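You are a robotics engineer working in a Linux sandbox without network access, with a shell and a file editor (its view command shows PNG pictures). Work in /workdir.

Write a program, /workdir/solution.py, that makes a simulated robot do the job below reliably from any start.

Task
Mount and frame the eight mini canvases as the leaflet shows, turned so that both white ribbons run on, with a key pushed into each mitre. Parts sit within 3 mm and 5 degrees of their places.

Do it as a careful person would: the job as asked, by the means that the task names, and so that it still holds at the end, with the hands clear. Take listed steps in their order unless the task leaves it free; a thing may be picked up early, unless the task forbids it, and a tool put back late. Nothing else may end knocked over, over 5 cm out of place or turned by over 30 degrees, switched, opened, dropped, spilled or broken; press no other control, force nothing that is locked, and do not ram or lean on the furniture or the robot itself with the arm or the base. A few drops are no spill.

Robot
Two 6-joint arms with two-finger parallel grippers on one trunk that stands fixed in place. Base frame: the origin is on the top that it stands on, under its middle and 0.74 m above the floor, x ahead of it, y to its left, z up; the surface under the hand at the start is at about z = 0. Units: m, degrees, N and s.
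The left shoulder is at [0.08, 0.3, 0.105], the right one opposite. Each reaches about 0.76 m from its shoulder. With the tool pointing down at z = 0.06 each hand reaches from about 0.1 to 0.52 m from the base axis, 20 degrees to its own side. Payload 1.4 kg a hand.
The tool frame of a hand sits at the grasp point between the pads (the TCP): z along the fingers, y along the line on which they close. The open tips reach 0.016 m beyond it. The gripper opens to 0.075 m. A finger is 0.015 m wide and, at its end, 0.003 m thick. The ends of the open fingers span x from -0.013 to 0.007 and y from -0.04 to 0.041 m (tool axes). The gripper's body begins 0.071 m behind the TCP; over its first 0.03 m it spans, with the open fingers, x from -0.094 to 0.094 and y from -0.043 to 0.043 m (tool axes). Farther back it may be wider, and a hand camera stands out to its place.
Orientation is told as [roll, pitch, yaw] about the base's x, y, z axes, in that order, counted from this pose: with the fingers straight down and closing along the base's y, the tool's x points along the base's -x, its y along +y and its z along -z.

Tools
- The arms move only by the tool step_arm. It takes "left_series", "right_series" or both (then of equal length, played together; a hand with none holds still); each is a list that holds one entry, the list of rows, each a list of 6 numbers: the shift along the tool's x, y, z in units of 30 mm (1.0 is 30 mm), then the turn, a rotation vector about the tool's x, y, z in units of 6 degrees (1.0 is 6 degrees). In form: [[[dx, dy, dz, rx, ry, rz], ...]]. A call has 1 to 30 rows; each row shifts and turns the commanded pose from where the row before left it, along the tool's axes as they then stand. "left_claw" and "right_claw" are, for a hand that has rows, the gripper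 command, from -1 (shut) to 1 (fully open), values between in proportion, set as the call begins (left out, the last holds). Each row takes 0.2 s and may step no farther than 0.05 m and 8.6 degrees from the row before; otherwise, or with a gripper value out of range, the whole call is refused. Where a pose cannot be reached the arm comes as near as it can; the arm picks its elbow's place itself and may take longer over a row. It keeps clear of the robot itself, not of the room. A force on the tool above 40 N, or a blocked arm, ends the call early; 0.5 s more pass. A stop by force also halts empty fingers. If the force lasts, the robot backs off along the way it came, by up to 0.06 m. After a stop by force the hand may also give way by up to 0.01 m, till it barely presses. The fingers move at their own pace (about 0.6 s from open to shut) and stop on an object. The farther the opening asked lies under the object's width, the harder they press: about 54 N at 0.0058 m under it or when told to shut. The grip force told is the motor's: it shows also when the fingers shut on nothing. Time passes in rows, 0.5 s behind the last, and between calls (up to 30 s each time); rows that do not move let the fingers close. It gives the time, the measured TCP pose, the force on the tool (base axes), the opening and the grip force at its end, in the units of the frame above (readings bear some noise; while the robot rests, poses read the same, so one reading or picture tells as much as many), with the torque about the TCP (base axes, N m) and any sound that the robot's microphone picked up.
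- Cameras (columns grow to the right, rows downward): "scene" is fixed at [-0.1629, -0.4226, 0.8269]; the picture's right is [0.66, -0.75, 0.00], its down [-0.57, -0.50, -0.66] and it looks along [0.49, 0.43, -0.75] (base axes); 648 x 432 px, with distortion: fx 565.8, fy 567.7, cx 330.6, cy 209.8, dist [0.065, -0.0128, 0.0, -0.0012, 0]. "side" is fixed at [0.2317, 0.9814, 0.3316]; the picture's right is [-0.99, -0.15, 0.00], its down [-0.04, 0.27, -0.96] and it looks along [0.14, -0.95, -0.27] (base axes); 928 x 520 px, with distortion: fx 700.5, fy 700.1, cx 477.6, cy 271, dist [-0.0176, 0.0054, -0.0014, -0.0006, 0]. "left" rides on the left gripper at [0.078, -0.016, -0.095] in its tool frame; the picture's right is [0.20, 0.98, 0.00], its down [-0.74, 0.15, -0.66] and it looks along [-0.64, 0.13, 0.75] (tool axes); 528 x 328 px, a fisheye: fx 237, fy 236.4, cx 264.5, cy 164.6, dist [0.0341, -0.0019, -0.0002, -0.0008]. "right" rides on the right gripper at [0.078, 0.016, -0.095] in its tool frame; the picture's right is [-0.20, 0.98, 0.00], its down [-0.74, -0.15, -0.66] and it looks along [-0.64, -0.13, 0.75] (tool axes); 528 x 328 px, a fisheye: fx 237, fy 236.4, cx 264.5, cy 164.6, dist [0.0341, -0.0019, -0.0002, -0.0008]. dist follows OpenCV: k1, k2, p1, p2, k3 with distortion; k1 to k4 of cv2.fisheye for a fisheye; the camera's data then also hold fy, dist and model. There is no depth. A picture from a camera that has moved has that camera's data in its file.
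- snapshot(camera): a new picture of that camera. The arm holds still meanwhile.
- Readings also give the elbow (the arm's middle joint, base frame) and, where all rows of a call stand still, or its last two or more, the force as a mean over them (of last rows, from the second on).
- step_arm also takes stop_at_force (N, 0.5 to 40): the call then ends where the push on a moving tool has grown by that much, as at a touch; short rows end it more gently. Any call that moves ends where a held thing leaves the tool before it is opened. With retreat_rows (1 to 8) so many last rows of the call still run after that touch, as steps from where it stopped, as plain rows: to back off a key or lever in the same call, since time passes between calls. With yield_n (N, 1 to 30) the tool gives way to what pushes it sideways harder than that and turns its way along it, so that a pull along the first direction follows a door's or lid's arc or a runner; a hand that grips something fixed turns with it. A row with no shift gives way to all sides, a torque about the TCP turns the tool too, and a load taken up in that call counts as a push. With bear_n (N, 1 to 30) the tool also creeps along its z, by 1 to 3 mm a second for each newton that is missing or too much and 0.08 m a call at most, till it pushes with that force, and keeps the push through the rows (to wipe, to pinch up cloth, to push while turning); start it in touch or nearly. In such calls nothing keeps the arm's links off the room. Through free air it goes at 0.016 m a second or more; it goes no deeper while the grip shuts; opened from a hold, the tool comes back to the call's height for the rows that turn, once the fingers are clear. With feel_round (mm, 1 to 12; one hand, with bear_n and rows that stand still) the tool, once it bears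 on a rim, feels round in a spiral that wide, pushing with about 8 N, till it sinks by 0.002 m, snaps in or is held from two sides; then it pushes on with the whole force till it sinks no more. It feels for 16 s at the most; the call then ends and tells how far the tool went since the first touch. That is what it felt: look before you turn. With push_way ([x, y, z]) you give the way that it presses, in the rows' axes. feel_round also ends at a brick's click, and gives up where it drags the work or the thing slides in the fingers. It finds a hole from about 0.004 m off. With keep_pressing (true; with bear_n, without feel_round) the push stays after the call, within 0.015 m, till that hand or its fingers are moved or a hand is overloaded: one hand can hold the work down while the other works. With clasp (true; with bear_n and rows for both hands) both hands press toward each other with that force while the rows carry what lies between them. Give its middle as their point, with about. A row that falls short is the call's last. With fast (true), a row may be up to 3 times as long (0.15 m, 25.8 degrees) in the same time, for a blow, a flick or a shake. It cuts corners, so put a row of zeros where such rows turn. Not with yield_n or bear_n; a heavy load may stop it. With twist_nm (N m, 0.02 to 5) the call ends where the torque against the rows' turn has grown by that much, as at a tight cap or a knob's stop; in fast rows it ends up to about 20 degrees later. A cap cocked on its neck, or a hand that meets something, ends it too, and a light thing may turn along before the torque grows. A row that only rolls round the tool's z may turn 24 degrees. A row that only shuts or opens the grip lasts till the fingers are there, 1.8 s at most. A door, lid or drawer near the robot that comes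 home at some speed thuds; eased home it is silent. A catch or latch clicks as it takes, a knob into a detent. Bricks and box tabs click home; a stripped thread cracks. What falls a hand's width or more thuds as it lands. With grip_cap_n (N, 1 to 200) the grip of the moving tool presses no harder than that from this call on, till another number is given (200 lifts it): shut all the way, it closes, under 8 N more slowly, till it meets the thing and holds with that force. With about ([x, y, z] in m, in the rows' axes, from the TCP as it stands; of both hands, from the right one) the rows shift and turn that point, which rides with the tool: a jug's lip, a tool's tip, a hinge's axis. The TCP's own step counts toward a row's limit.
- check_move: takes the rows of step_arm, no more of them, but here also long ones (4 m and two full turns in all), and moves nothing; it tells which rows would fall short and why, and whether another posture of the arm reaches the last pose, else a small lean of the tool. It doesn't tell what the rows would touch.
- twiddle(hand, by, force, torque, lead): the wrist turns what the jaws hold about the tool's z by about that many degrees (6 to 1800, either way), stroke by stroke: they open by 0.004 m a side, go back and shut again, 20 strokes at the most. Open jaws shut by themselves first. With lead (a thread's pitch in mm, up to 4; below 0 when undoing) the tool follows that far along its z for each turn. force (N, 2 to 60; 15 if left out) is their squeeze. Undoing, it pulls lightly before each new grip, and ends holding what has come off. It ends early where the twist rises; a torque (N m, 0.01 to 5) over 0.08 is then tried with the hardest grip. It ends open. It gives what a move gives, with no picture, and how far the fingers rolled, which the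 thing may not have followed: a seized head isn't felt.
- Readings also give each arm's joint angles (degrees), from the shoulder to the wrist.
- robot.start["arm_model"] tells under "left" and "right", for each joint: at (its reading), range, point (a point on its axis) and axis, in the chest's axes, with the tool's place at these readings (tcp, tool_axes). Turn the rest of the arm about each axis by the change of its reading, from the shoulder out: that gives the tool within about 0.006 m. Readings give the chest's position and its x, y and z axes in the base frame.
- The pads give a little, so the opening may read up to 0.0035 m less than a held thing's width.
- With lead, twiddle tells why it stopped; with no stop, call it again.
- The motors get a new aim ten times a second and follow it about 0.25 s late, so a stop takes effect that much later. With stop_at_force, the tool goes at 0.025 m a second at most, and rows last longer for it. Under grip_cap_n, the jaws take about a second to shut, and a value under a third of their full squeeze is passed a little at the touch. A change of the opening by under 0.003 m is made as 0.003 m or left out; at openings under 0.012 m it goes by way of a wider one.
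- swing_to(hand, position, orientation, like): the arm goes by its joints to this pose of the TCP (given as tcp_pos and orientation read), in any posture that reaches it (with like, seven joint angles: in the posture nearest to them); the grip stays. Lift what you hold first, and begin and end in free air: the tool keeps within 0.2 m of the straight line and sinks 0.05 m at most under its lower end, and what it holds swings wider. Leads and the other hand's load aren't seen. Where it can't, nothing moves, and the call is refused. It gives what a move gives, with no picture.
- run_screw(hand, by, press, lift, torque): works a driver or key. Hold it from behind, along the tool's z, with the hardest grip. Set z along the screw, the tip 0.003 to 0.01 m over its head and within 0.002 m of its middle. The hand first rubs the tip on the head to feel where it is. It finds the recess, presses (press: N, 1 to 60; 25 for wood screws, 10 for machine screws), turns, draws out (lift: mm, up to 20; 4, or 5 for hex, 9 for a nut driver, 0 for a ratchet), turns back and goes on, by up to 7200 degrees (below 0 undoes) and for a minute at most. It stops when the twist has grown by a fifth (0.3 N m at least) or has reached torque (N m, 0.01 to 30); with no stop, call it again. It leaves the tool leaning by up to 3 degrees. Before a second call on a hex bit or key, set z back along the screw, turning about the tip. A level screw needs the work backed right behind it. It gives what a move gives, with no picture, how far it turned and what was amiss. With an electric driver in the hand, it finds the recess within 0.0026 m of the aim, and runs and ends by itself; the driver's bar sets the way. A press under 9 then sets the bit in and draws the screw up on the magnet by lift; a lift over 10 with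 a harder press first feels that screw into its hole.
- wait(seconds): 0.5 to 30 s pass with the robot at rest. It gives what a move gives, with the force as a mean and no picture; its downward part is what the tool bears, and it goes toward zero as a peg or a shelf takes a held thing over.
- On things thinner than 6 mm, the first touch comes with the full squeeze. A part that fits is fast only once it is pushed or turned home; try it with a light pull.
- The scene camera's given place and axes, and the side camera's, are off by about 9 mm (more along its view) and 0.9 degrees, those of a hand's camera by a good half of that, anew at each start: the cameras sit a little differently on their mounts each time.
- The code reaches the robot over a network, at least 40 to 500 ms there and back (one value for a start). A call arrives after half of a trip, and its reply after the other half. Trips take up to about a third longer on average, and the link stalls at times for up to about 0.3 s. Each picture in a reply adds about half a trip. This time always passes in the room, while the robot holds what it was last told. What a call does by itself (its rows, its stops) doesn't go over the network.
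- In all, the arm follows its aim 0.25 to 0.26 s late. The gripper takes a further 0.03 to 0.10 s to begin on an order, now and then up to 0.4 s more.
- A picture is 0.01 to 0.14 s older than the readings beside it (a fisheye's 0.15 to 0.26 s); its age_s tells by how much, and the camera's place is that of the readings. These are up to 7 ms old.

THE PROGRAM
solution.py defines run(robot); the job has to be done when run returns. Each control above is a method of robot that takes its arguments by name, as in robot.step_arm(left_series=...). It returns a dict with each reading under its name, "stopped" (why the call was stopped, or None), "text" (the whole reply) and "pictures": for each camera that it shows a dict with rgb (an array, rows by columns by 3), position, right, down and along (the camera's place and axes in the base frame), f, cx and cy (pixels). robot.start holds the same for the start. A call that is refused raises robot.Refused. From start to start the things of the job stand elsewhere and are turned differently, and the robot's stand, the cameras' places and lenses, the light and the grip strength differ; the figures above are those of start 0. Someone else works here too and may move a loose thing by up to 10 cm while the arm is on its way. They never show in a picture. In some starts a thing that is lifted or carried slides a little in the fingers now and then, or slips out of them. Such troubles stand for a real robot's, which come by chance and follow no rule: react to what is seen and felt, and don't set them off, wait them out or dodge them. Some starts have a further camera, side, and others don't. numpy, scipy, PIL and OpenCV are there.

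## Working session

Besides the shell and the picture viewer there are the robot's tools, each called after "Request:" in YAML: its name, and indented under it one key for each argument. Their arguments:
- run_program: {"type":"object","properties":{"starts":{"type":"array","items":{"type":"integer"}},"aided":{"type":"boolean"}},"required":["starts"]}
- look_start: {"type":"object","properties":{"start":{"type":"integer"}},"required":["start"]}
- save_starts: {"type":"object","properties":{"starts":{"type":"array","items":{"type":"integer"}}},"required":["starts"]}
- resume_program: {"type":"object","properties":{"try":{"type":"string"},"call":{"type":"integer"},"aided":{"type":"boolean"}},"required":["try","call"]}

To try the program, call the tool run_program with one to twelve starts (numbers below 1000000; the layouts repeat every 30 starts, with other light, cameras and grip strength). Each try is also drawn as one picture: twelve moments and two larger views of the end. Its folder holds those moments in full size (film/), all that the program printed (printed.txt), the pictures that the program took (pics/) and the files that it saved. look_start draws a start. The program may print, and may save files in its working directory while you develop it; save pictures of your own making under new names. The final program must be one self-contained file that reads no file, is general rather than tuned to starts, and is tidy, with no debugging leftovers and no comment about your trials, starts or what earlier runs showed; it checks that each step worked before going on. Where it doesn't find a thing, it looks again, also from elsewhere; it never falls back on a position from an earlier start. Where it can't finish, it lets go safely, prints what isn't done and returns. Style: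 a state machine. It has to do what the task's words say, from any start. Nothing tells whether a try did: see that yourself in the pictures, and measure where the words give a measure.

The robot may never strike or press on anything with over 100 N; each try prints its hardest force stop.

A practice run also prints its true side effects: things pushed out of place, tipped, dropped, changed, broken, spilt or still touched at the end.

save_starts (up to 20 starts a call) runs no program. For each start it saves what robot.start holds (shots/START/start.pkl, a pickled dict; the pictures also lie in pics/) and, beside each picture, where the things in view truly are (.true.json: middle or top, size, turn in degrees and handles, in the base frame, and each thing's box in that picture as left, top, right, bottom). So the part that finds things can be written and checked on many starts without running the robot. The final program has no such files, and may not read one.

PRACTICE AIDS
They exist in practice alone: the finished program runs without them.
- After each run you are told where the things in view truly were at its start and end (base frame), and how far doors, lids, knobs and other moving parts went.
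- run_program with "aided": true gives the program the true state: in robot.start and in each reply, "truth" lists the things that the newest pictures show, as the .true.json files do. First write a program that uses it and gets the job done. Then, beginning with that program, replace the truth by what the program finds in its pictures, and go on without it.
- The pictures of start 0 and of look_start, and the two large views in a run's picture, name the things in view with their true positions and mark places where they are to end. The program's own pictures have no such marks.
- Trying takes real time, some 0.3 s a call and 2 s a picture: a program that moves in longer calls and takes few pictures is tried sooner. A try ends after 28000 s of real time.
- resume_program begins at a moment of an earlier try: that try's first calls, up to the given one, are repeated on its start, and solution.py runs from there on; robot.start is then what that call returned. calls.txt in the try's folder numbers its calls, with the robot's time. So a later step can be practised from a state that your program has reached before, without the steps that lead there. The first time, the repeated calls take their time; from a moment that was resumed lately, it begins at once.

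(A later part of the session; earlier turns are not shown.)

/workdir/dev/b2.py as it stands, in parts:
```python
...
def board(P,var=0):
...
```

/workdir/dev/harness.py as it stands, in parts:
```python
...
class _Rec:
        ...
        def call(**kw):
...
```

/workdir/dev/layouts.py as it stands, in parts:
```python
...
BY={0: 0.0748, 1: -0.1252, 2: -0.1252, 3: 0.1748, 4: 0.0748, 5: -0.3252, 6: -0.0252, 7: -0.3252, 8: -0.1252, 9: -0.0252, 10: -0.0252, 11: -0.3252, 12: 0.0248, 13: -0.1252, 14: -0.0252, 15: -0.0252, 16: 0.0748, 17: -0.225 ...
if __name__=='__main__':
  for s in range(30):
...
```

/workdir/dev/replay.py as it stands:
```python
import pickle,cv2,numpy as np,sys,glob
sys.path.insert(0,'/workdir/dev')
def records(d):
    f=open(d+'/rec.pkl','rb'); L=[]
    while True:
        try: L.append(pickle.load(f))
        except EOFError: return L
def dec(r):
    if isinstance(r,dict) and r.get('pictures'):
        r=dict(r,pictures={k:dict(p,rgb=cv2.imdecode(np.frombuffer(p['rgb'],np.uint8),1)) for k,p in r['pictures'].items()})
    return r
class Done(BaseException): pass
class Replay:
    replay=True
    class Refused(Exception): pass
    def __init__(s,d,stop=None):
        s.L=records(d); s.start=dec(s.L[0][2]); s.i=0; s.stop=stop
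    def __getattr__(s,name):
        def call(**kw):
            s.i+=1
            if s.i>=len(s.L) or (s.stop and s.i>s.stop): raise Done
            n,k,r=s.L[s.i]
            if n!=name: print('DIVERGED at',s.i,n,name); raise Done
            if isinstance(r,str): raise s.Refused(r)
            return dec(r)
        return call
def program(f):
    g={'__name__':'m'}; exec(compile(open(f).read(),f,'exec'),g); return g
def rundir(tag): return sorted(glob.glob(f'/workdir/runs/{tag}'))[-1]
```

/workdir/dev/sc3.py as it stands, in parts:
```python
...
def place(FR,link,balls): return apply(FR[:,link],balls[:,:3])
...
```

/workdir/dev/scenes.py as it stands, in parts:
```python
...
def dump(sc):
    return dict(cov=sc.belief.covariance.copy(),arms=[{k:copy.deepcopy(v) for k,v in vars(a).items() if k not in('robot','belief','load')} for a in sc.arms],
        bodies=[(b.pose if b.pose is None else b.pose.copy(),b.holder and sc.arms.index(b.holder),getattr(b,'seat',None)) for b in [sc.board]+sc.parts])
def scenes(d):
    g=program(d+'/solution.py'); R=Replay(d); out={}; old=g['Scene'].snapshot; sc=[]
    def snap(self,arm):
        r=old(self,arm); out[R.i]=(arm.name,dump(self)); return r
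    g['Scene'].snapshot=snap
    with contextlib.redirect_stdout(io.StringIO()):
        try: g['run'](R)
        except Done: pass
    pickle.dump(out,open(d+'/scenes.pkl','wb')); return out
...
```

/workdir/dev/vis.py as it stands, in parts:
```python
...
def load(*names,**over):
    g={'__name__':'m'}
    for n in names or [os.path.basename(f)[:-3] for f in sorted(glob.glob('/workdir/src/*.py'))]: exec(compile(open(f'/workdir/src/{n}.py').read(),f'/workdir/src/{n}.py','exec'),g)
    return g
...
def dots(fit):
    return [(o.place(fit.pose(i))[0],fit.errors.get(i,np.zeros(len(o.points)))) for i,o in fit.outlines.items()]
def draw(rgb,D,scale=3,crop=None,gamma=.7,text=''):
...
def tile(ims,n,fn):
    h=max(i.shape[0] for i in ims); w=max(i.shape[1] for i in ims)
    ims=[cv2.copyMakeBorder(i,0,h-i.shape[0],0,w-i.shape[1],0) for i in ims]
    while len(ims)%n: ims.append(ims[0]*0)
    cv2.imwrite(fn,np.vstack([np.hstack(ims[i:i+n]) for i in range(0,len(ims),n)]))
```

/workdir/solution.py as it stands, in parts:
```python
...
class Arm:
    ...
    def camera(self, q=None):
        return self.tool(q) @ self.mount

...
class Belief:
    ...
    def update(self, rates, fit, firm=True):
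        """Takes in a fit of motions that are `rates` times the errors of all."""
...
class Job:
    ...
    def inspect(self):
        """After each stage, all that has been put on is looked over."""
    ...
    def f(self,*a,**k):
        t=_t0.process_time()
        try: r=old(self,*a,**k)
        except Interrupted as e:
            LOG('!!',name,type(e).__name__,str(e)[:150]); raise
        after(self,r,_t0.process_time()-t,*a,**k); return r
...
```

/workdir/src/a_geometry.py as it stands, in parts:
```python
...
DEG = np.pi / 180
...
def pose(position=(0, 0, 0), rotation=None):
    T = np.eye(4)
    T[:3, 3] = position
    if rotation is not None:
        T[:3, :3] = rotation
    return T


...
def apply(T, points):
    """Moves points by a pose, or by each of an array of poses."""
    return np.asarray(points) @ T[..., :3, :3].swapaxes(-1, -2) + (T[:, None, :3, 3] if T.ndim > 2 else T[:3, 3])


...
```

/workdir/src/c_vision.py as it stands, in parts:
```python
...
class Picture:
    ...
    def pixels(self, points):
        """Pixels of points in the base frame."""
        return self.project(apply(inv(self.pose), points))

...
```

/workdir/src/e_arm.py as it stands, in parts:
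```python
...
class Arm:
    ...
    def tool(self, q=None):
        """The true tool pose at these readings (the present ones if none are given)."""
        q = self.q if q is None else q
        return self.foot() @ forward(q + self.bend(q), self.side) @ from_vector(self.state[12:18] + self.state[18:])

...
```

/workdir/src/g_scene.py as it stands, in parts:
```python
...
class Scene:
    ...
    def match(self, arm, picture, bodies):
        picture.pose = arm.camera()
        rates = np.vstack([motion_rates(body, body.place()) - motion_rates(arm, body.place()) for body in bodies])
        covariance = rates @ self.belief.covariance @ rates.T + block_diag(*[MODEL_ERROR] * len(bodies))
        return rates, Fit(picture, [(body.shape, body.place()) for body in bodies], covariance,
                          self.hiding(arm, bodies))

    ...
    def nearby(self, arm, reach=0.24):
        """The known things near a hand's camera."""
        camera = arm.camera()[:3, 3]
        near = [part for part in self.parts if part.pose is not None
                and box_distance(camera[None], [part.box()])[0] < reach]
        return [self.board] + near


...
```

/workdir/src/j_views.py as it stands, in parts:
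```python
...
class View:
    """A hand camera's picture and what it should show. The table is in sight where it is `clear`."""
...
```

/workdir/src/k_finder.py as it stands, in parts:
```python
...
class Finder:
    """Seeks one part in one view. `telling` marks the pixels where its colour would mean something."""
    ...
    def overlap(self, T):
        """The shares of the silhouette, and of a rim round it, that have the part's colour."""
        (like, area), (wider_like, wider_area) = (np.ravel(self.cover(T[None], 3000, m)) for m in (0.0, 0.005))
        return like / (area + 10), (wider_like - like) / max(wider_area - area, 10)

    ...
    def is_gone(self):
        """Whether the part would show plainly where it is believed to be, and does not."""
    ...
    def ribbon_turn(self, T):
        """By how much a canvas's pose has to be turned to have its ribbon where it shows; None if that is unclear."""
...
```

View /workdir/v/b.png

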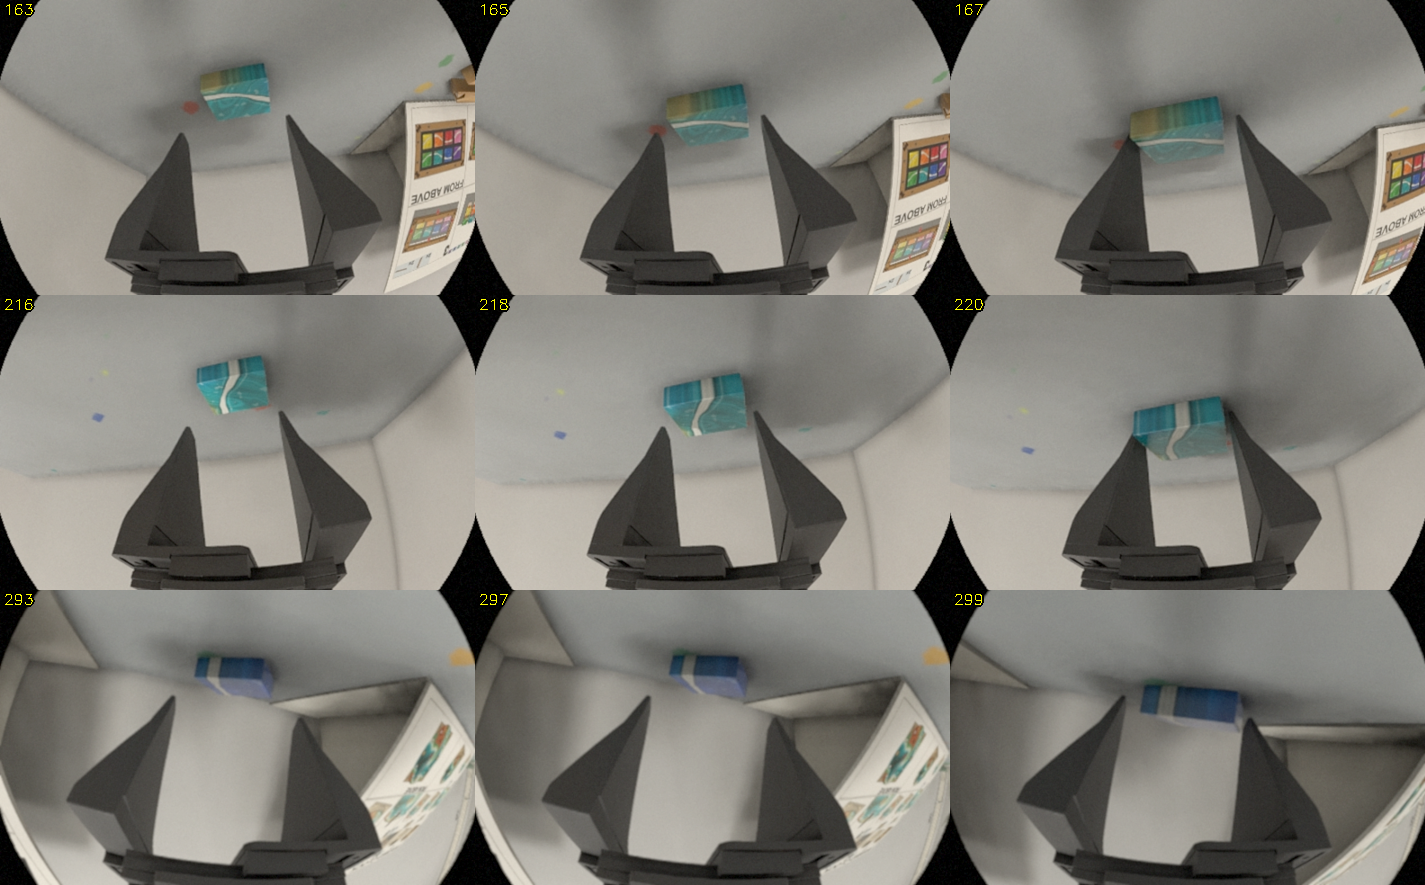

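View /workdir/v/a.png

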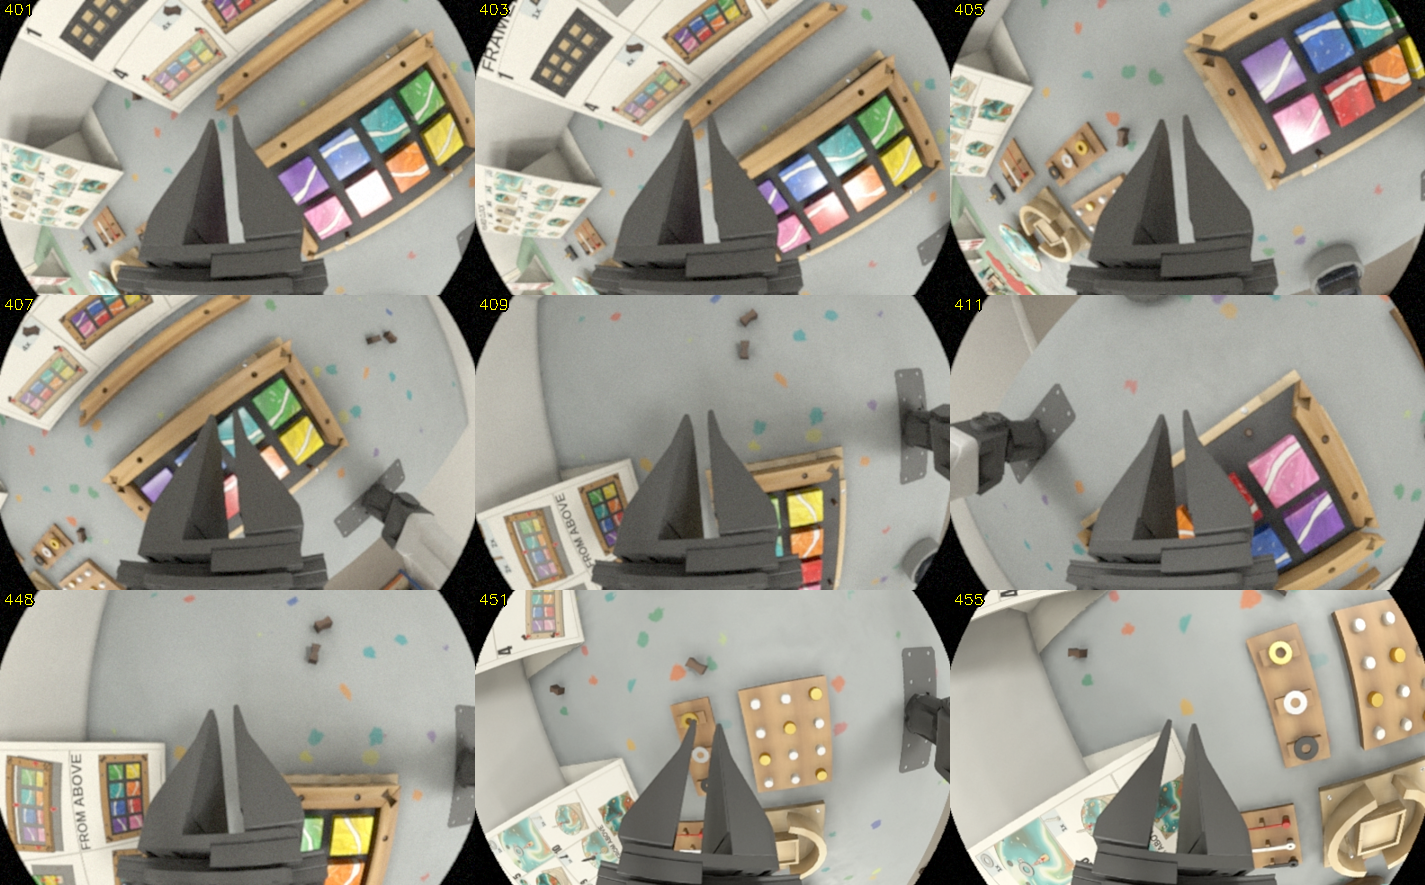

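```bash
cd /workdir && for s in 0 29 18 5 13 9; do echo == $s; grep "!!\|LOST\|MOVED\|ALARM\|REFUSED\| m[1-9] \|descend -> search\|grip -> choose\|approach -> \(search\|choose\)" runs/016_start$s/out.txt | cut -c1-150 | head -24; done; sed -n 76,365p src/c_vision.py
```

```text
== 0
[171 310s]    LOST green canvas True
[195 369s]    LOST teal canvas True
[270 490s]    LOST red canvas True
[489 811s]    MOVED key held [   1.24    0.02   25.89 -123.90 -123.91    6.92]
[500 826s] press -> aim [ 0.17  0.87 18.43 -0.19 -0.34 -0.02] m1 n0 [-0.2 -0.8 -1.9] 
[509 836s] aim -> press [ 0.04 -0.05  9.35  0.80  0.02  0.46] m1 n2 [-2.4 -1.8  6.8] 
[512 840s] press -> aim [ 0.40 -1.14 18.98 -0.75 -0.33  0.18] m2 n0 [-0.5 -0.7 -2.3] 
[521 849s] aim -> press [ 0.65 -0.04  9.60  0.76  0.02  0.41] m2 n2 [-1.2 -1.8  5.7] 
[524 853s] press -> aim [ 1.47 -0.33 18.43 -0.21 -0.22  0.49] m3 n0 [ 0.   0.7 -1.4] 
[535 864s] aim -> press [-0.47  0.80  9.55  0.41  0.16 -0.13] m3 n3 [-2.4 -2.5  4.5] 
[538 869s] press -> aim [-0.37  0.25 17.11  0.30  0.18 -0.11] m4 n0 [ 0.1  0.  -2.6] 
[555 886s] aim -> press [-0.12 -0.08  9.62  1.11 -0.00 -0.69] m4 n6 [-1.9 -3.1  6.3] 
[559 891s] press -> bring [-0.33  0.05 44.93 -0.05 -0.33 -0.46] m5 n0 [-0.5 -0.8 -2.2] 
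[615 974s] press -> aim [ 0.26 -0.98 18.47 -0.00 -0.89 -0.21] m1 n0 [ 0.2  0.6 -2.1] 
[624 983s] aim -> press [-0.56  0.20  7.96  0.07  0.61  0.92] m1 n2 [-0.2  1.3  1.8] 
[626 985s] press -> release [-0.92  0.17  0.29  0.07  0.17 -0.07] m1 n0 [1.5 1.7 3.8] 
[629 989s] release -> choose [-0.90 -0.40 -0.00  0.16 -0.04  0.11] m1 n0 [-0.7 -0.5 -3.7] 
[660 1037s]    MOVED key held [  -0.05   -0.00   28.17  124.72 -124.39   -5.53]
[670 1046s]    MOVED key held [   1.90   -0.12   29.81  119.87 -119.46  -14.85]
[672 1048s]    MOVED key held [  -0.74   -0.15   26.18  127.49 -127.02    0.40]
== 29
[216 435s]    LOST purple canvas False
[225 463s]    LOST purple canvas False
[227 466s]    LOST purple canvas False
[229 470s]    LOST purple canvas False
== 18
[168 298s] descend -> search [ -4.82   1.19 -49.96   0.02  -0.15  -0.25] 
[173 306s] descend -> search [-15.38   1.58 -40.76  -0.65   0.41   0.37] 
[220 390s]    MOVED teal canvas (0.507 -0.638 -0.001 y-83 t0) 
[226 399s] descend -> search [-23.09  -0.83 -44.43   0.30  -0.16  -0.11] 
[231 409s] descend -> search [-31.27  -3.52 -47.60   0.65  -1.17  -0.23] 
[240 421s] descend -> search [-19.47   0.88 -41.51  -0.09   0.09   0.08] 
[245 430s] descend -> search [-19.30  -1.71 -41.76  -0.18  -0.24   0.36] 
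[250 438s] descend -> search [-13.08   2.82 -41.22  -1.02   1.17   1.02] 
[255 448s] descend -> search [-20.83  -1.82 -42.04   0.04  -0.17   0.09] 
[260 457s] descend -> search [-29.54  -2.85 -38.99   0.27  -0.44  -0.22] 
[267 466s] descend -> search [-28.09  -3.55 -44.97   0.75  -0.75  -0.36] 
[273 484s] descend -> search [-36.55  -5.23 -36.56   0.49  -0.53   0.14] 
[275 487s]    LOST blue canvas False
[275 487s] approach -> search  
[293 539s]    LOST blue canvas False
[293 539s] approach -> search  
[300 557s] descend -> search [-37.67  -5.80 -35.04   0.43  -0.37   0.23] 
[305 566s] descend -> search [-37.97  -3.73 -36.51   0.09  -0.47   0.02] 
[307 570s]    LOST blue canvas False
[307 570s] approach -> search  
[311 578s]    LOST blue canvas False
[311 578s] approach -> search  
[315 587s]    LOST blue canvas False
[315 587s] approach -> search  
== 5
[127 235s]    MOVED orange canvas held [   0.06    0.17   21.36 -122.26  121.55  -10.45]
[144 261s] descend -> search [-23.64   1.15 -45.15  -0.50  -0.55   0.10] 
[157 284s]    MOVED purple canvas held [   6.04    0.01   25.10 -116.13 -116.59   20.05]
[189 338s] approach -> choose [  0.14  -0.91 -53.13  -0.19  -0.04   0.51] 
[194 350s] descend -> search [-26.89   2.98 -42.32  -0.40  -0.33  -0.06] 
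[232 409s]    MOVED green canvas held [  6.54   0.64  25.32  -3.60 161.83  -1.09]
[338 561s]    MOVED long bar (0.236 -0.325 0.016 y90 t3) 
[406 667s]    MOVED key held [   0.09   -0.01   28.76 -124.91 -125.34    4.86]
[408 669s]    MOVED key held [   1.73    0.07   29.96 -120.78 -121.04   13.00]
[421 692s] !! approach Interrupted the arm fell short or lost its load
[425 696s] REFUSED swing_to it found no way there; nothing moved
[425 696s] !! descend Interrupted the arm fell short or lost its load
[429 701s] REFUSED swing_to it found no way there; nothing moved
[429 701s] !! descend Interrupted the arm fell short or lost its load
[434 708s] !! descend Interrupted the arm fell short or lost its load
[441 717s] REFUSED swing_to it found no way there; nothing moved
[441 717s] !! descend Interrupted the arm fell short or lost its load
[446 724s] REFUSED swing_to it found no way there; nothing moved
[446 724s] !! descend Interrupted the arm fell short or lost its load
[451 731s] !! descend Interrupted the arm fell short or lost its load
[456 738s] REFUSED swing_to it found no way there; nothing moved
[456 738s] !! descend Interrupted the arm fell short or lost its load
[460 742s] REFUSED swing_to it found no way there; nothing moved
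[460 742s] !! descend Interrupted the arm fell short or lost its load
== 13
[47 116s]    MOVED yellow canvas (0.268 -0.448 0.001 y135 t0) 
[47 116s] approach -> choose [ 28.31  14.27 -49.53   0.10   0.19  -2.12] 
[108 205s] descend -> search [-17.68  -0.61 -45.34   0.04  -0.33  -0.13] 
[118 226s]    MOVED yellow canvas held [   0.09    0.03   27.19 -179.80   -0.14   -1.54]
[399 670s] !! bring Interrupted stopped in row 7 (right hand): the held thing left the tool; the commanded pose is now the measured one
[399 670s]    LOST long bar True
== 9
[48 149s]    LOST pink canvas False
[48 149s] approach -> choose [ 21.76  96.34 -51.12   0.37  -0.32   3.50] 
[58 175s]    MOVED red canvas held [  -0.94    0.07   23.99 -126.83  126.94   -0.91]
[153 346s] descend -> search [-17.78  -0.07 -43.84   0.30   0.46  -0.27] 
[237 490s] descend -> search [-19.29   2.92 -45.64   0.20  -0.15  -0.12] 
[244 501s] descend -> search [-18.31   1.22 -46.33   0.04  -0.30  -0.37] 
[251 512s] descend -> search [-16.24   0.76 -44.09   0.08   0.14  -0.30] 
[258 522s] descend -> search [-17.35   3.24 -45.04  -0.04   0.21  -0.48] 
[263 531s] descend -> search [-27.99   4.66 -42.59  -0.24  -0.49  -0.62] 
[268 540s] descend -> search [-25.87   3.53 -46.86  -0.11  -0.13  -0.58] 
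[280 564s]    MOVED purple canvas held [ -8.10  -0.08  22.81 114.53 114.73  23.74]
[386 749s] press -> aim [ 0.66 -0.88 28.92  0.68 -1.55  0.03] m1 n0 [-0.5 -0.5 -2.7] 
[393 758s] aim -> press [-0.12 -0.42 17.44 -0.53  0.97 -0.00] m1 n1 [-1.5 -1.4  3.9] 
[399 766s] press -> release [ 0.47  0.49  0.26  0.79 -0.08  0.06] m1 n0 [-0.2  0.2 12.8] 
[402 771s] release -> choose [ 0.24  0.48  0.35  0.78 -0.16  0.07] m1 n0 [-0.5 -0.8 -2.4] 
[434 820s]    MOVED long bar held [ -12.90    0.24   38.25   -0.36 -146.78    0.03]
[482 904s]    MOVED key held [  -0.39    0.12   27.51  123.93 -124.09   -6.75]
[490 914s]    MOVED key held [  -1.57    0.22   25.24 -126.59  126.74   -1.63]
[560 1022s] press -> aim [-0.38 -1.40 18.59 -0.36 -0.29 -0.67] m1 n0 [-0.4 -0.5 -2.7] 
[567 1031s] aim -> press [ 0.21 -0.18  9.35 -0.20 -0.06 -0.10] m1 n1 [-2.1  2.   4.5] 
[570 1036s] press -> aim [-1.12 -0.83 18.07 -0.35 -0.08 -0.19] m2 n0 [ 0.6 -0.5 -1.4] 
[577 1044s] aim -> press [ 0.69 -0.14  9.32 -0.12 -0.30 -0.71] m2 n1 [-2.4  1.7  3.2] 
[580 1049s] press -> aim [-2.36 -1.05 20.43 -0.30  0.11 -0.56] m3 n0 [ 2.1 -1.8 -1.2] 
[591 1062s] aim -> press [-0.22  0.76  9.39  0.31  0.14  0.82] m3 n3 [-3.4  2.   3.6] 
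    def inside(self, pixels, margin=3):
        ok = ((pixels >= margin) & (pixels <= self.size - 1 - margin)).all(-1)
        if self.fisheye:
            ok &= np.linalg.norm(pixels - self.centre, axis=-1) < self.size[0] / 2 - 6 - margin
        return ok

    def sample(self, pixels, image=None):
        """Colours at an array (rows, columns, 2) of pixels."""
        pixels = pixels.astype(np.float32)
        return cv2.remap(self.rgb if image is None else image, pixels[..., 0], pixels[..., 1],
                         cv2.INTER_LINEAR, borderMode=cv2.BORDER_REPLICATE)

    def lookup(self, pixels, image):
        """The image's values at the nearest pixels; those outside it take its border's."""
        columns, rows = (np.clip(pixels[..., i] + 0.5, 0, self.size[i] - 1).astype(int) for i in (0, 1))
        return image[rows, columns]

    def lattice(self, step):
        """The middles of squares of step by step pixels."""
        return np.stack(np.meshgrid(*(np.arange(0, n, step) + (step - 1) / 2 for n in self.size)), -1)

    def slope(self, blur):
        """The colours' gradients along columns and rows."""
        if blur not in self.slopes:
            soft = cv2.GaussianBlur(self.rgb, (0, 0), blur)
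            self.slopes[blur] = [cv2.Sobel(soft, -1, a, 1 - a, ksize=1) * (1.25 * blur) for a in (1, 0)]
        return self.slopes[blur]


class Convex:
    """A convex solid of one material."""

    def __init__(self, corners, material):
        self.corners = corners = np.array(corners, float)
        planes = np.unique(ConvexHull(corners).equations.round(7), axis=0)
        self.normals, self.offsets = planes[:, :3], planes[:, 3]
        self.middle = (corners.min(0) + corners.max(0)) / 2
        self.radius = np.linalg.norm(corners - self.middle, axis=1).max()
        self.top, self.side = np.array(MATERIALS[material], np.float32)

    def hit(self, origin, rays):
        """Which rays meet the solid, how far away, and the normals there."""
        rate = rays @ self.normals.T
        depth = -(self.normals @ origin + self.offsets) / np.where(rate == 0, 1e-12, rate)
        entering = np.where(rate < 0, depth, -np.inf)
        enter, leave = entering.max(1), np.where(rate < 0, np.inf, depth).min(1)
        met = (enter < leave) & (enter > 0)
        return met, enter[met], self.normals[entering[met].argmax(1)]


class Shape:
    """Convex solids, and points with directions along the edges that pictures can show.

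    `landmarks` are those of the points without which a match would be ambiguous.
    """

    def __init__(self):
        self.solids = []
        self.bounds = np.zeros((0, 4))
        self.points = np.zeros((0, 3))
        self.tangents = np.zeros((0, 3))
        self.landmarks = []

    def solid(self, corners, material):
        solid = Convex(corners, material)
        self.solids.append(solid)
        self.bounds = np.vstack([self.bounds, np.r_[solid.middle, solid.radius]])

    def edge(self, a, b, spacing):
        a, b = np.array(a, float), np.array(b, float)
        n = max(1, int(round(np.linalg.norm(b - a) / spacing)))
        self.points = np.vstack([self.points, a + np.outer((np.arange(n) + 1) / (n + 1), b - a)])
        self.tangents = np.vstack([self.tangents, np.tile(unit(b - a), (n, 1))])

    def ring(self, outline, z, spacing):
        for a, b in zip(outline, np.roll(outline, -1, 0)):
            self.edge((*a, z), (*b, z), spacing)

    def uprights(self, outline, bottom, top, spacing):
        for corner in outline:
            self.edge((*corner, bottom), (*corner, top), spacing)

    def prism(self, outline, bottom, top, material, spacing=None):
        """An upright convex prism; with a spacing, its edges are looked for."""
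        self.solid([(*c, z) for c in outline for z in (bottom, top)], material)
        if spacing:
            self.ring(outline, bottom, spacing)
            self.ring(outline, top, spacing)
            self.uprights(outline, bottom, top, spacing)


@functools.cache
def skin(shape, count, margin=0.0):
    """The corners of a shape's hull, and points spread over it, each with its normal times its area."""
    corners = np.vstack([solid.corners for solid in shape.solids])
    corners = corners[ConvexHull(corners).vertices]
    corners = corners + margin * np.sign(corners - (corners.min(0) + corners.max(0)) / 2)
    hull = ConvexHull(corners)
    faces = corners[hull.simplices]
    areas = np.linalg.norm(np.cross(faces[:, 1] - faces[:, 0], faces[:, 2] - faces[:, 0]), axis=1) / 2
    chosen = np.searchsorted(np.cumsum(areas), (np.arange(count) + 0.5) / count * areas.sum())
    u, v = (np.outer(np.arange(count), (0.7548777, 0.5698403)) % 1).T
    shares = np.stack([1 - np.sqrt(u), np.sqrt(u) * (1 - v), np.sqrt(u) * v], 1)
    return corners, np.einsum("nk,nkc->nc", shares, faces[chosen]), hull.equations[chosen, :3] * areas.sum() / count


def rectangle(half_x, half_y, x=0.0, y=0.0):
    return np.array([(1, 1), (-1, 1), (-1, -1), (1, -1)]) * (half_x, half_y) + (x, y)


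def circle(radius, x=0.0, y=0.0, corners=12):
    a = np.arange(corners) * 2 * np.pi / corners
    return np.stack([x + radius * np.cos(a), y + radius * np.sin(a)], 1)


def look_along(camera, rays, things):
    """Casts rays (camera's axes) at (shape, pose) things. Gives depths and expected colours."""
    depth = np.full(len(rays), np.inf)
    colours = np.tile(np.array(MATERIALS["table"][0], np.float32), (len(rays), 1))
    if not len(rays):
        return depth, colours
    rays = rays @ camera[:3, :3].T
    axis = unit(rays.mean(0))
    cone = np.arccos(np.clip((rays @ axis).min(), -1, 1))
    for shape, T in things:
        middles = apply(T, shape.bounds[:, :3]) - camera[:3, 3]
        ratio = shape.bounds[:, 3] / np.linalg.norm(middles, axis=1)
        spans, middles = np.where(ratio < 1, np.arcsin(np.minimum(ratio, 1)), np.pi), unit(middles)
        origin = (camera[:3, 3] - T[:3, 3]) @ T[:3, :3]
        for i in np.flatnonzero(np.arccos(np.clip(middles @ axis, -1, 1)) < cone + spans):
            index, solid = np.flatnonzero(rays @ middles[i] > np.cos(spans[i])), shape.solids[i]
            if len(index):
                met, far, normals = solid.hit(origin, rays[index] @ T[:3, :3])
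                nearer = far < depth[index[met]]
                index, up = index[met][nearer], np.clip(normals[nearer] @ T[2, :3], 0, 1)[:, None] ** 2
                depth[index] = far[nearer]
                colours[index] = up * solid.top + (1 - up) * solid.side
    return depth, colours


PROFILE = np.arange(-3.25, 3.3, 0.5)


class Outline:
    """The edges of a shape that should show in a picture, each with its step in colour."""

    def __init__(self, picture, shape, T, others):
        seen = inv(picture.pose) @ T
        points, tangents = apply(seen, shape.points), shape.tangents @ seen[:3, :3].T
        pixels = picture.project(points)
        along = picture.project(points + 1e-4 * tangents) - pixels
        things = [(shape, T)] + list(others)
        distance = np.linalg.norm(points, axis=1)
        length = np.linalg.norm(along, axis=1) / 1e-4 * distance
        keep = np.flatnonzero(picture.inside(pixels) & (length > 0.25 * picture.focal[0]) & (points[:, 2] > 0))
        depth, _ = look_along(picture.pose, unit(points[keep]), things)
        keep = keep[depth > distance[keep] - 0.6 * MM]
        normals = unit(along[keep])[:, ::-1] * (1, -1)
        across = pixels[keep, None] + PROFILE[:, None] * normals[:, None]
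        _, colours = look_along(picture.pose, picture.rays(across.reshape(-1, 2)), things)
        colours = colours.reshape(len(keep), len(PROFILE), 3)
        middle = len(PROFILE) // 2
        step = colours[:, middle] - colours[:, middle - 1]
        hue = unit(step + CHROMA * (step - step.mean(1, keepdims=True)))
        steps = np.einsum("npc,nc->np", np.diff(colours, axis=1), hue)
        fine = np.linspace(-2, 2, 41)
        blurred = steps @ np.exp(-0.5 * ((PROFILE[1:, None] - 0.25 - fine) / 1.15) ** 2)
        bias = fine[blurred.argmax(1)]
        good = (np.linalg.norm(step, axis=1) > 12) & (abs(bias) < 1.5) & (blurred.max(1) > 10)
        self.picture, self.index = picture, keep[good]
        self.points, self.landmarks = shape.points[self.index], np.isin(self.index, shape.landmarks)
        self.normals, self.hue, self.bias = normals[good], hue[good], bias[good]
        self.strength = blurred.max(1)[good]
        self.noise = 0.35 + 0.6 * abs(self.bias) + 6 / self.strength

    def place(self, T):
        """The edges' pixels with the shape at T, and their rates (6, edges, 2) under small motions."""
        seen = inv(self.picture.pose) @ T
        moved = apply(seen, self.points) + 1e-5 * np.vstack([np.zeros(3), seen[:3, :3].T])[:, None]
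        pixels = self.picture.project(moved)
        rates = (pixels[1:] - pixels[0]) / 1e-5
        turns = np.cross(self.points.T[:, :, None], rates, axis=0)
        return pixels[0], np.concatenate([rates, turns])

    def scores(self, pixels, blur):
        """How well the picture shows each edge at (trials, edges, 2) pixels, from about 0 to 1."""
        dx, dy = (self.picture.sample(pixels, g) for g in self.picture.slope(blur))
        weights = (self.hue / (0.6 * self.strength + 5)[:, None]).astype(np.float32)
        step = np.einsum("tnc,nc->tn", dx, weights * self.normals[:, :1].astype(np.float32))
        step += np.einsum("tnc,nc->tn", dy, weights * self.normals[:, 1:].astype(np.float32))
        return np.clip(step, -0.3, 1)

    def search(self, pixels, reach):
        """The offset of the best edge near each pixel, and whether there is one."""
        offsets = np.arange(-reach - 2, reach + 2.1, 0.5)
        across = pixels[:, None] + offsets[:, None] * self.normals[:, None]
        aside = self.normals[:, None, ::-1] * (1, -1)
        colours = sum(self.picture.sample(across + s * aside) for s in (-1, 0, 1)) / 3
        values = np.einsum("npc,nc->np", colours, self.hue)
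        rise = (values[:, 3:] + values[:, 2:-1] - values[:, 1:-2] - values[:, :-3]) * 1.3
        places = offsets[2:-3] + 0.25
        left, mid, right = rise[:, :-2], rise[:, 1:-1], rise[:, 2:]
        worth = np.minimum(mid / self.strength[:, None], 0.8)
        worth *= np.exp(-0.5 * ((places - self.bias[:, None]) / reach) ** 2)
        worth[(mid < left) | (mid < right)] = -1
        rows, best = np.arange(len(pixels)), worth.argmax(1)
        left, mid, right = left[rows, best], mid[rows, best], right[rows, best]
        fraction = np.clip((left - right) / np.minimum(left - 2 * mid + right, -1e-6), -1, 1)
        found = (worth[rows, best] > 0) & (mid > np.maximum(5, 0.2 * self.strength))
        before, after = (np.einsum("nc,nc->n", colours[rows, best + i], abs(self.hue)) + 1 for i in (0, 5))
        contrast = abs(after - before) / (after + before) * self.hue.sum(1) / abs(self.hue).sum(1)
        return places[best] + 0.25 * fraction - self.bias + GLARE * contrast, found


class Fit:
    """Brings shapes onto a picture's edges.

    `bodies` are (shape, guessed pose) pairs and `covariance` is that of their small motions,
    each in its own axes. `others` only hide things. `motion` is the result, `shares` tell
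    how much of each outline was found and `counts` how many edge points that is.
    """

    def __init__(self, picture, bodies, covariance, others=()):
        self.picture, self.bodies, self.others = picture, bodies, list(others)
        self.covariance = covariance
        self.motion = np.zeros(6 * len(bodies))
        self.information = np.zeros_like(covariance)
        self.shares, self.counts = np.zeros(len(bodies)), np.zeros(len(bodies), int)
        self.errors = {}
        self.trace()
        if self.outlines:
            self.seek()
            for reaches in ((4, 2.5), (1.5, 1.5)):
                self.trace()
                for reach in reaches:
                    self.refine(reach)

    def pose(self, i=0):
        return self.bodies[i][1] @ from_vector(self.motion[6 * i:6 * i + 6])

    def trace(self):
        placed = [(shape, self.pose(i)) for i, (shape, _) in enumerate(self.bodies)]
        outlines = {i: Outline(self.picture, *body, placed[:i] + placed[i + 1:] + self.others)
                    for i, body in enumerate(placed)}
        self.outlines = {i: outline for i, outline in outlines.items() if len(outline.points) >= 5}

    def seek(self):
        """Where the guess may be many pixels off, tries random motions, from coarse to fine."""
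        placed = {i: outline.place(self.pose(i)) for i, outline in self.outlines.items()}
        values, axes = np.linalg.eigh(self.covariance)
        root = axes * np.sqrt(np.maximum(values, 0))
        rates = {i: np.einsum("kj,knc->jnc", root[6 * i:6 * i + 6], placed[i][1]) for i in placed}
        width = np.sqrt(np.median(np.concatenate([(r ** 2).sum((0, 2)) for r in rates.values()])))
        total = sum(len(outline.points) for outline in self.outlines.values())
        chance, best, scale = np.random.default_rng(0), np.zeros((1, len(root))), 1.2
        while width * scale > 1.6:
            blur = min((1.5, 2.5, 4, 6), key=lambda b: abs(b - 0.4 * width * scale))
            n = int(np.clip(60 * width * scale, 200, 1200))
            trials = best[chance.integers(len(best), size=n)] + scale * chance.normal(size=(n, len(root)))
            trials[:len(best)] = best
            scores = sum(outline.scores(placed[i][0] + np.tensordot(trials, rates[i], 1), blur).sum(1)
                         for i, outline in self.outlines.items()) / total
            best, scale = trials[np.argsort(-scores)[:5]], 0.42 * scale
        self.motion = root @ best[0]

    def refine(self, reach):
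        edges = {}
        for i, outline in self.outlines.items():
            pixels, rates = outline.place(self.pose(i))
            offsets, found = outline.search(pixels, reach)
            slopes = np.einsum("knc,nc->nk", rates, outline.normals)
            edges[i] = offsets + slopes @ self.motion[6 * i:6 * i + 6], slopes, found
        for scale in (reach, reach / 1.5, reach / 2):
            self.information, pull = np.zeros_like(self.covariance), np.zeros_like(self.motion)
            for i, (targets, slopes, found) in edges.items():
                block = slice(6 * i, 6 * i + 6)
                misses = targets - slopes @ self.motion[block]
                weights = 0.5 * found / self.outlines[i].noise ** 2 / (1 + (misses / (0.7 * scale)) ** 2) ** 2
                self.information[block, block] = slopes.T @ (slopes * weights[:, None])
                pull[block] = slopes.T @ (weights * targets)
            identity = np.eye(len(pull))
            self.motion = np.linalg.solve(self.covariance @ self.information + identity, self.covariance @ pull)
        self.shares[:], self.counts[:] = 0, 0
        for i, (targets, slopes, found) in edges.items():
            self.errors[i] = np.where(found, targets - slopes @ self.motion[6 * i:6 * i + 6], 9.0)
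            matched, landmarks = abs(self.errors[i]) < 1.0, self.outlines[i].landmarks
            self.counts[i] = matched.sum()
            self.shares[i] = min(matched.mean(), 1.4 * matched[landmarks].mean() if landmarks.sum() > 5 else 1)
```

```bash
cd /workdir && export OMP_NUM_THREADS=1 OPENBLAS_NUM_THREADS=1; cat > dev/snap.py <<'E'
"""snap.py rundir... : replays a run with its own program; stores the whole scene before each picture is used (rundir/snaps.pkl)"""
from replay import *
import io,contextlib
def snaps(d):
    g=program(d+'/solution.py'); R=Replay(d); out={}; old=g['Scene'].snapshot; J=[]
    oi=g['Job'].__init__
    def init(s,r): oi(s,r); J.append(s)
    g['Job'].__init__=init
    def snap(self,arm):
        import inspect
        r=old(self,arm); st=[f.function for f in inspect.stack(0)[1:6] if f.function not in('f','<module>','run','_main')]
        A=lambda a:{k:np.copy(v) if isinstance(v,np.ndarray) else v for k,v in vars(a).items() if k not in('robot','belief','load')}
        j=J[0]
        out[R.i]=dict(stack=st,arm=arm.name,arms=[A(a) for a in self.arms],cov=self.belief.covariance.astype(np.float64).copy(),board=self.board.pose,leaf=self.leaflet_places,
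            parts=[(p.pose,p.seat,p.holder and p.holder.name) for p in self.parts],part=j.part and self.parts.index(j.part),grip=j.carry and j.carry.grip,seat=j.carry and j.carry.seat,misses=j.misses)
        return r
    g['Scene'].snapshot=snap
    with contextlib.redirect_stdout(io.StringIO()):
        try: g['run'](R)
        except Done: pass
    pickle.dump(out,open(d+'/snaps.pkl','wb')); return out
class Moments:
    def __init__(s,g,tag):
        s.g=g; s.d=rundir(tag); s.L=records(s.d); s.S=pickle.load(open(s.d+'/snaps.pkl','rb'))
        class R: start=dec(s.L[0][2])
        s.R=R
    def at(s,c):
        g=s.g; st=s.S[c]; sc=g['Scene'](s.R); sc.belief.covariance=st['cov'].copy(); sc.board.pose=st['board']; sc.leaflet_places=st['leaf']
        arms={a.name:a for a in sc.arms}
        for a,v in zip(sc.arms,st['arms']): vars(a).update({k:np.copy(x) if isinstance(x,np.ndarray) else x for k,x in v.items()})
        for p,(T,seat,h) in zip(sc.parts,st['parts']):
            p.pose,p.seat,p.holder=T,seat,arms.get(h)
            if h: arms[h].load=p
        arm=arms[st['arm']]; pic=g['Picture'](list(dec(s.L[c][2])['pictures'].values())[0]); pic.pose=arm.camera()
        return sc,arm,pic,None if st['part'] is None else sc.parts[st['part']],st
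if __name__=='__main__':
    for t in sys.argv[1:]: print(t,len(snaps(rundir(t))))
E
time (python dev/snap.py 016_start0 016_start29 016_start18 & python dev/snap.py 016_start5 016_start13 016_start9; wait)
```

```text
016_start0 286
016_start29 95
016_start18 136
016_start5 190
016_start13 218
016_start9 260
real	4m50.651s
user	8m34.052s
sys	0m9.365s
```

```bash
cd /workdir && export OMP_NUM_THREADS=1 OPENBLAS_NUM_THREADS=1; df -h /workdir | tail -1; du -sh runs; cat > dev/conf.py <<'E'
from snap import *
from vis import *
g=load(); globals().update(g)
for tag in sys.argv[1:]:
    M=Moments(g,tag)
    for c,st in M.S.items():
        if st['stack'][:1]!=['take_in'] or st['stack'][1] not in('approach','descend','check_seats'): continue
        sc,arm,pic,part,_=M.at(c)
        if part is None or part.pose is None or st['stack'][1]=='check_seats' and st['stack'][2]!='release': continue
        _,fit=sc.match(arm,pic,[part]); T=fit.pose(); part.pose=T
        F=Finder(View(sc,arm,pic),part); ins,rim=F.overlap(T); rt=F.ribbon_turn(T) if part.colour else 0
        if fit.shares[0]<.55 or ins<.55 or rim>.4 or rt: print(tag[4:],c,st['stack'][1],part.name,'share %.2f n%d in %.2f rim %.2f'%(fit.shares[0],fit.counts[0],ins,rim),rt and round(rt/DEG),'pitch %.0f'%np.degrees(np.arccos(-arm.tool()[2,2])),'gone' if F.is_gone() else '')
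E
time (python dev/conf.py 016_start0 016_start18 016_start29 > /tmp/a & python dev/conf.py 016_start5 016_start13 016_start9; wait; cat /tmp/a)
```

```text
/dev/vda        252G  3.9G   78G   5% /
2.1G	runs
start5 143 descend teal canvas share 0.56 n38 in 0.38 rim 0.01 0.0 pitch 28 
start5 193 descend teal canvas share 0.52 n33 in 0.26 rim 0.03 0.0 pitch 36 
start5 365 check_seats key share 0.97 n29 in 0.36 rim 0.17 0 pitch 1 
start5 390 check_seats key share 0.87 n33 in 0.32 rim 0.24 0 pitch 2 
start5 419 check_seats key share 1.00 n35 in 0.34 rim 0.19 0 pitch 12 
start13 47 approach yellow canvas share 0.01 n1 in 0.31 rim 0.29 None pitch 0 
start9 48 approach pink canvas share 0.06 n4 in 0.00 rim 0.00 None pitch 0 gone
start9 152 descend purple canvas share 0.66 n45 in 0.47 rim 0.02 0.0 pitch 20 
start9 236 descend purple canvas share 0.75 n51 in 0.49 rim 0.01 0.0 pitch 20 
start9 243 descend purple canvas share 0.75 n51 in 0.46 rim 0.01 0.0 pitch 20 
start9 250 descend purple canvas share 0.71 n48 in 0.45 rim 0.02 0.0 pitch 20 
start9 257 descend purple canvas share 0.69 n47 in 0.46 rim 0.01 0.0 pitch 20 
start9 260 approach purple canvas share 0.84 n57 in 0.51 rim 0.03 0.0 pitch 28 
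start9 262 descend purple canvas share 0.78 n53 in 0.32 rim -0.00 0.0 pitch 29 
start9 265 approach purple canvas share 0.82 n56 in 0.51 rim 0.02 0.0 pitch 28 
start9 267 descend purple canvas share 0.87 n59 in 0.34 rim 0.01 0.0 pitch 28 
start9 275 descend purple canvas share 0.53 n34 in 0.83 rim 0.07 0.0 pitch 21 
start9 470 check_seats key share 0.94 n31 in 0.32 rim 0.26 0 pitch 1 
start9 509 check_seats key share 0.98 n40 in 0.32 rim 0.11 0 pitch 2 
start9 537 check_seats key share 0.75 n30 in 0.11 rim 0.20 0 pitch 1 
start0 190 descend teal canvas share 0.46 n31 in 0.78 rim 0.07 0.0 pitch 10 
start0 202 descend teal canvas share 0.49 n33 in 0.64 rim 0.01 None pitch 8 
start0 204 descend teal canvas share 0.51 n35 in 0.61 rim 0.03 None pitch 9 
start0 346 descend short bar share 0.54 n79 in 0.97 rim 0.07 0 pitch 0 
start0 427 descend long bar share 0.54 n61 in 0.98 rim -0.06 0 pitch 0 
start0 474 check_seats key share 0.97 n37 in 0.23 rim 0.13 0 pitch 1 
start0 590 check_seats key share 0.89 n31 in 0.26 rim 0.36 0 pitch 1 
start0 629 check_seats key share 0.79 n30 in 0.23 rim 0.49 0 pitch 1 
start0 683 check_seats key share 1.00 n39 in 0.26 rim 0.07 0 pitch 2 
start18 167 descend teal canvas share 0.40 n27 in 0.39 rim 0.03 None pitch 28 
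start18 172 descend teal canvas share 0.41 n28 in 0.33 rim 0.03 None pitch 27 
start18 220 descend teal canvas share 0.51 n35 in 0.56 rim 0.01 0.0 pitch 27 
start18 222 descend teal canvas share 0.50 n34 in 0.61 rim 0.03 None pitch 28 
start18 224 descend teal canvas share 0.51 n35 in 0.60 rim 0.02 None pitch 28 
start18 230 descend teal canvas share 0.37 n25 in 0.25 rim 0.03 0.0 pitch 37 
start18 237 descend teal canvas share 0.51 n35 in 0.52 rim 0.02 None pitch 29 
start18 239 descend teal canvas share 0.43 n29 in 0.36 rim 0.03 None pitch 28 
start18 244 descend teal canvas share 0.41 n28 in 0.29 rim 0.01 None pitch 28 
start18 249 descend teal canvas share 0.34 n23 in 0.36 rim 0.02 0.0 pitch 27 
start18 254 descend teal canvas share 0.44 n30 in 0.38 rim 0.02 None pitch 28 
start18 259 descend teal canvas share 0.26 n18 in 0.26 rim 0.03 0.0 pitch 36 
start18 266 descend teal canvas share 0.49 n33 in 0.47 rim 0.02 None pitch 29 
start18 270 approach blue canvas share 0.46 n37 in 0.62 rim 0.00 0.0 pitch 47 
start18 272 descend blue canvas share 0.38 n23 in 0.76 rim 0.02 None pitch 48 
start18 275 approach blue canvas share 0.42 n34 in 0.71 rim 0.03 0.0 pitch 48 
start18 293 approach blue canvas share 0.42 n34 in 0.63 rim 0.02 0.0 pitch 48 
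start18 297 approach blue canvas share 0.50 n40 in 0.69 rim 0.02 0.0 pitch 47 
start18 299 descend blue canvas share 0.40 n24 in 0.77 rim 0.02 None pitch 48 
start18 302 approach blue canvas share 0.50 n40 in 0.71 rim 0.02 0.0 pitch 48 
start18 304 descend blue canvas share 0.39 n24 in 0.77 rim 0.06 None pitch 48 
start18 307 approach blue canvas share 0.42 n34 in 0.67 rim 0.03 0.0 pitch 48 
start18 311 approach blue canvas share 0.39 n31 in 0.78 rim 0.02 0.0 pitch 43 
start18 315 approach blue canvas share 0.45 n36 in 0.68 rim 0.03 0.0 pitch 48 
start18 321 approach blue canvas share 0.41 n33 in 0.67 rim 0.02 0.0 pitch 48 
start18 325 approach blue canvas share 0.42 n34 in 0.66 rim 0.01 0.0 pitch 48 
real	0m17.940s
user	0m31.517s
sys	0m0.782s
```

```bash
cd /workdir && export OMP_NUM_THREADS=1 OPENBLAS_NUM_THREADS=1; cat > dev/fv.py <<'E'
"""fv.py ncols scale w h tag:call[:partname]... : fit of the part in hand/at hand, cropped round it"""
from snap import *
from vis import *
g=load(); globals().update(g)
Ms={}; ims=[]; w,h=int(sys.argv[3]),int(sys.argv[4])
for a in sys.argv[5:]:
    tag,c,*nm=a.split(':'); c=int(c); M=Ms[tag]=Ms.get(tag) or Moments(g,tag)
    while c not in M.S: c+=1
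    sc,arm,pic,part,st=M.at(c)
    bodies=sc.nearby(arm) if nm==['all'] else [part]
    _,fit=sc.match(arm,pic,bodies); u=pic.pixels(apply(part.place(),[(0,0,.008)]))[0]
    x0,y0=max(0,int(u[0]-w/2)),max(0,int(u[1]-h/2))
    ims.append(draw(pic.rgb,[] if nm==['raw'] else dots(fit),float(sys.argv[2]),(x0,y0,x0+w,y0+h),text=a.split('_')[1]+' %.2f'%fit.shares[bodies.index(part)]))
tile(ims,int(sys.argv[1]),'/workdir/v/a.png')
E
python dev/fv.py 3 3.3 140 95 016_start18:{167,220,249,272,293} 016_start9:{236,262,275} 016_start0:190
```

```text
(no output)
```

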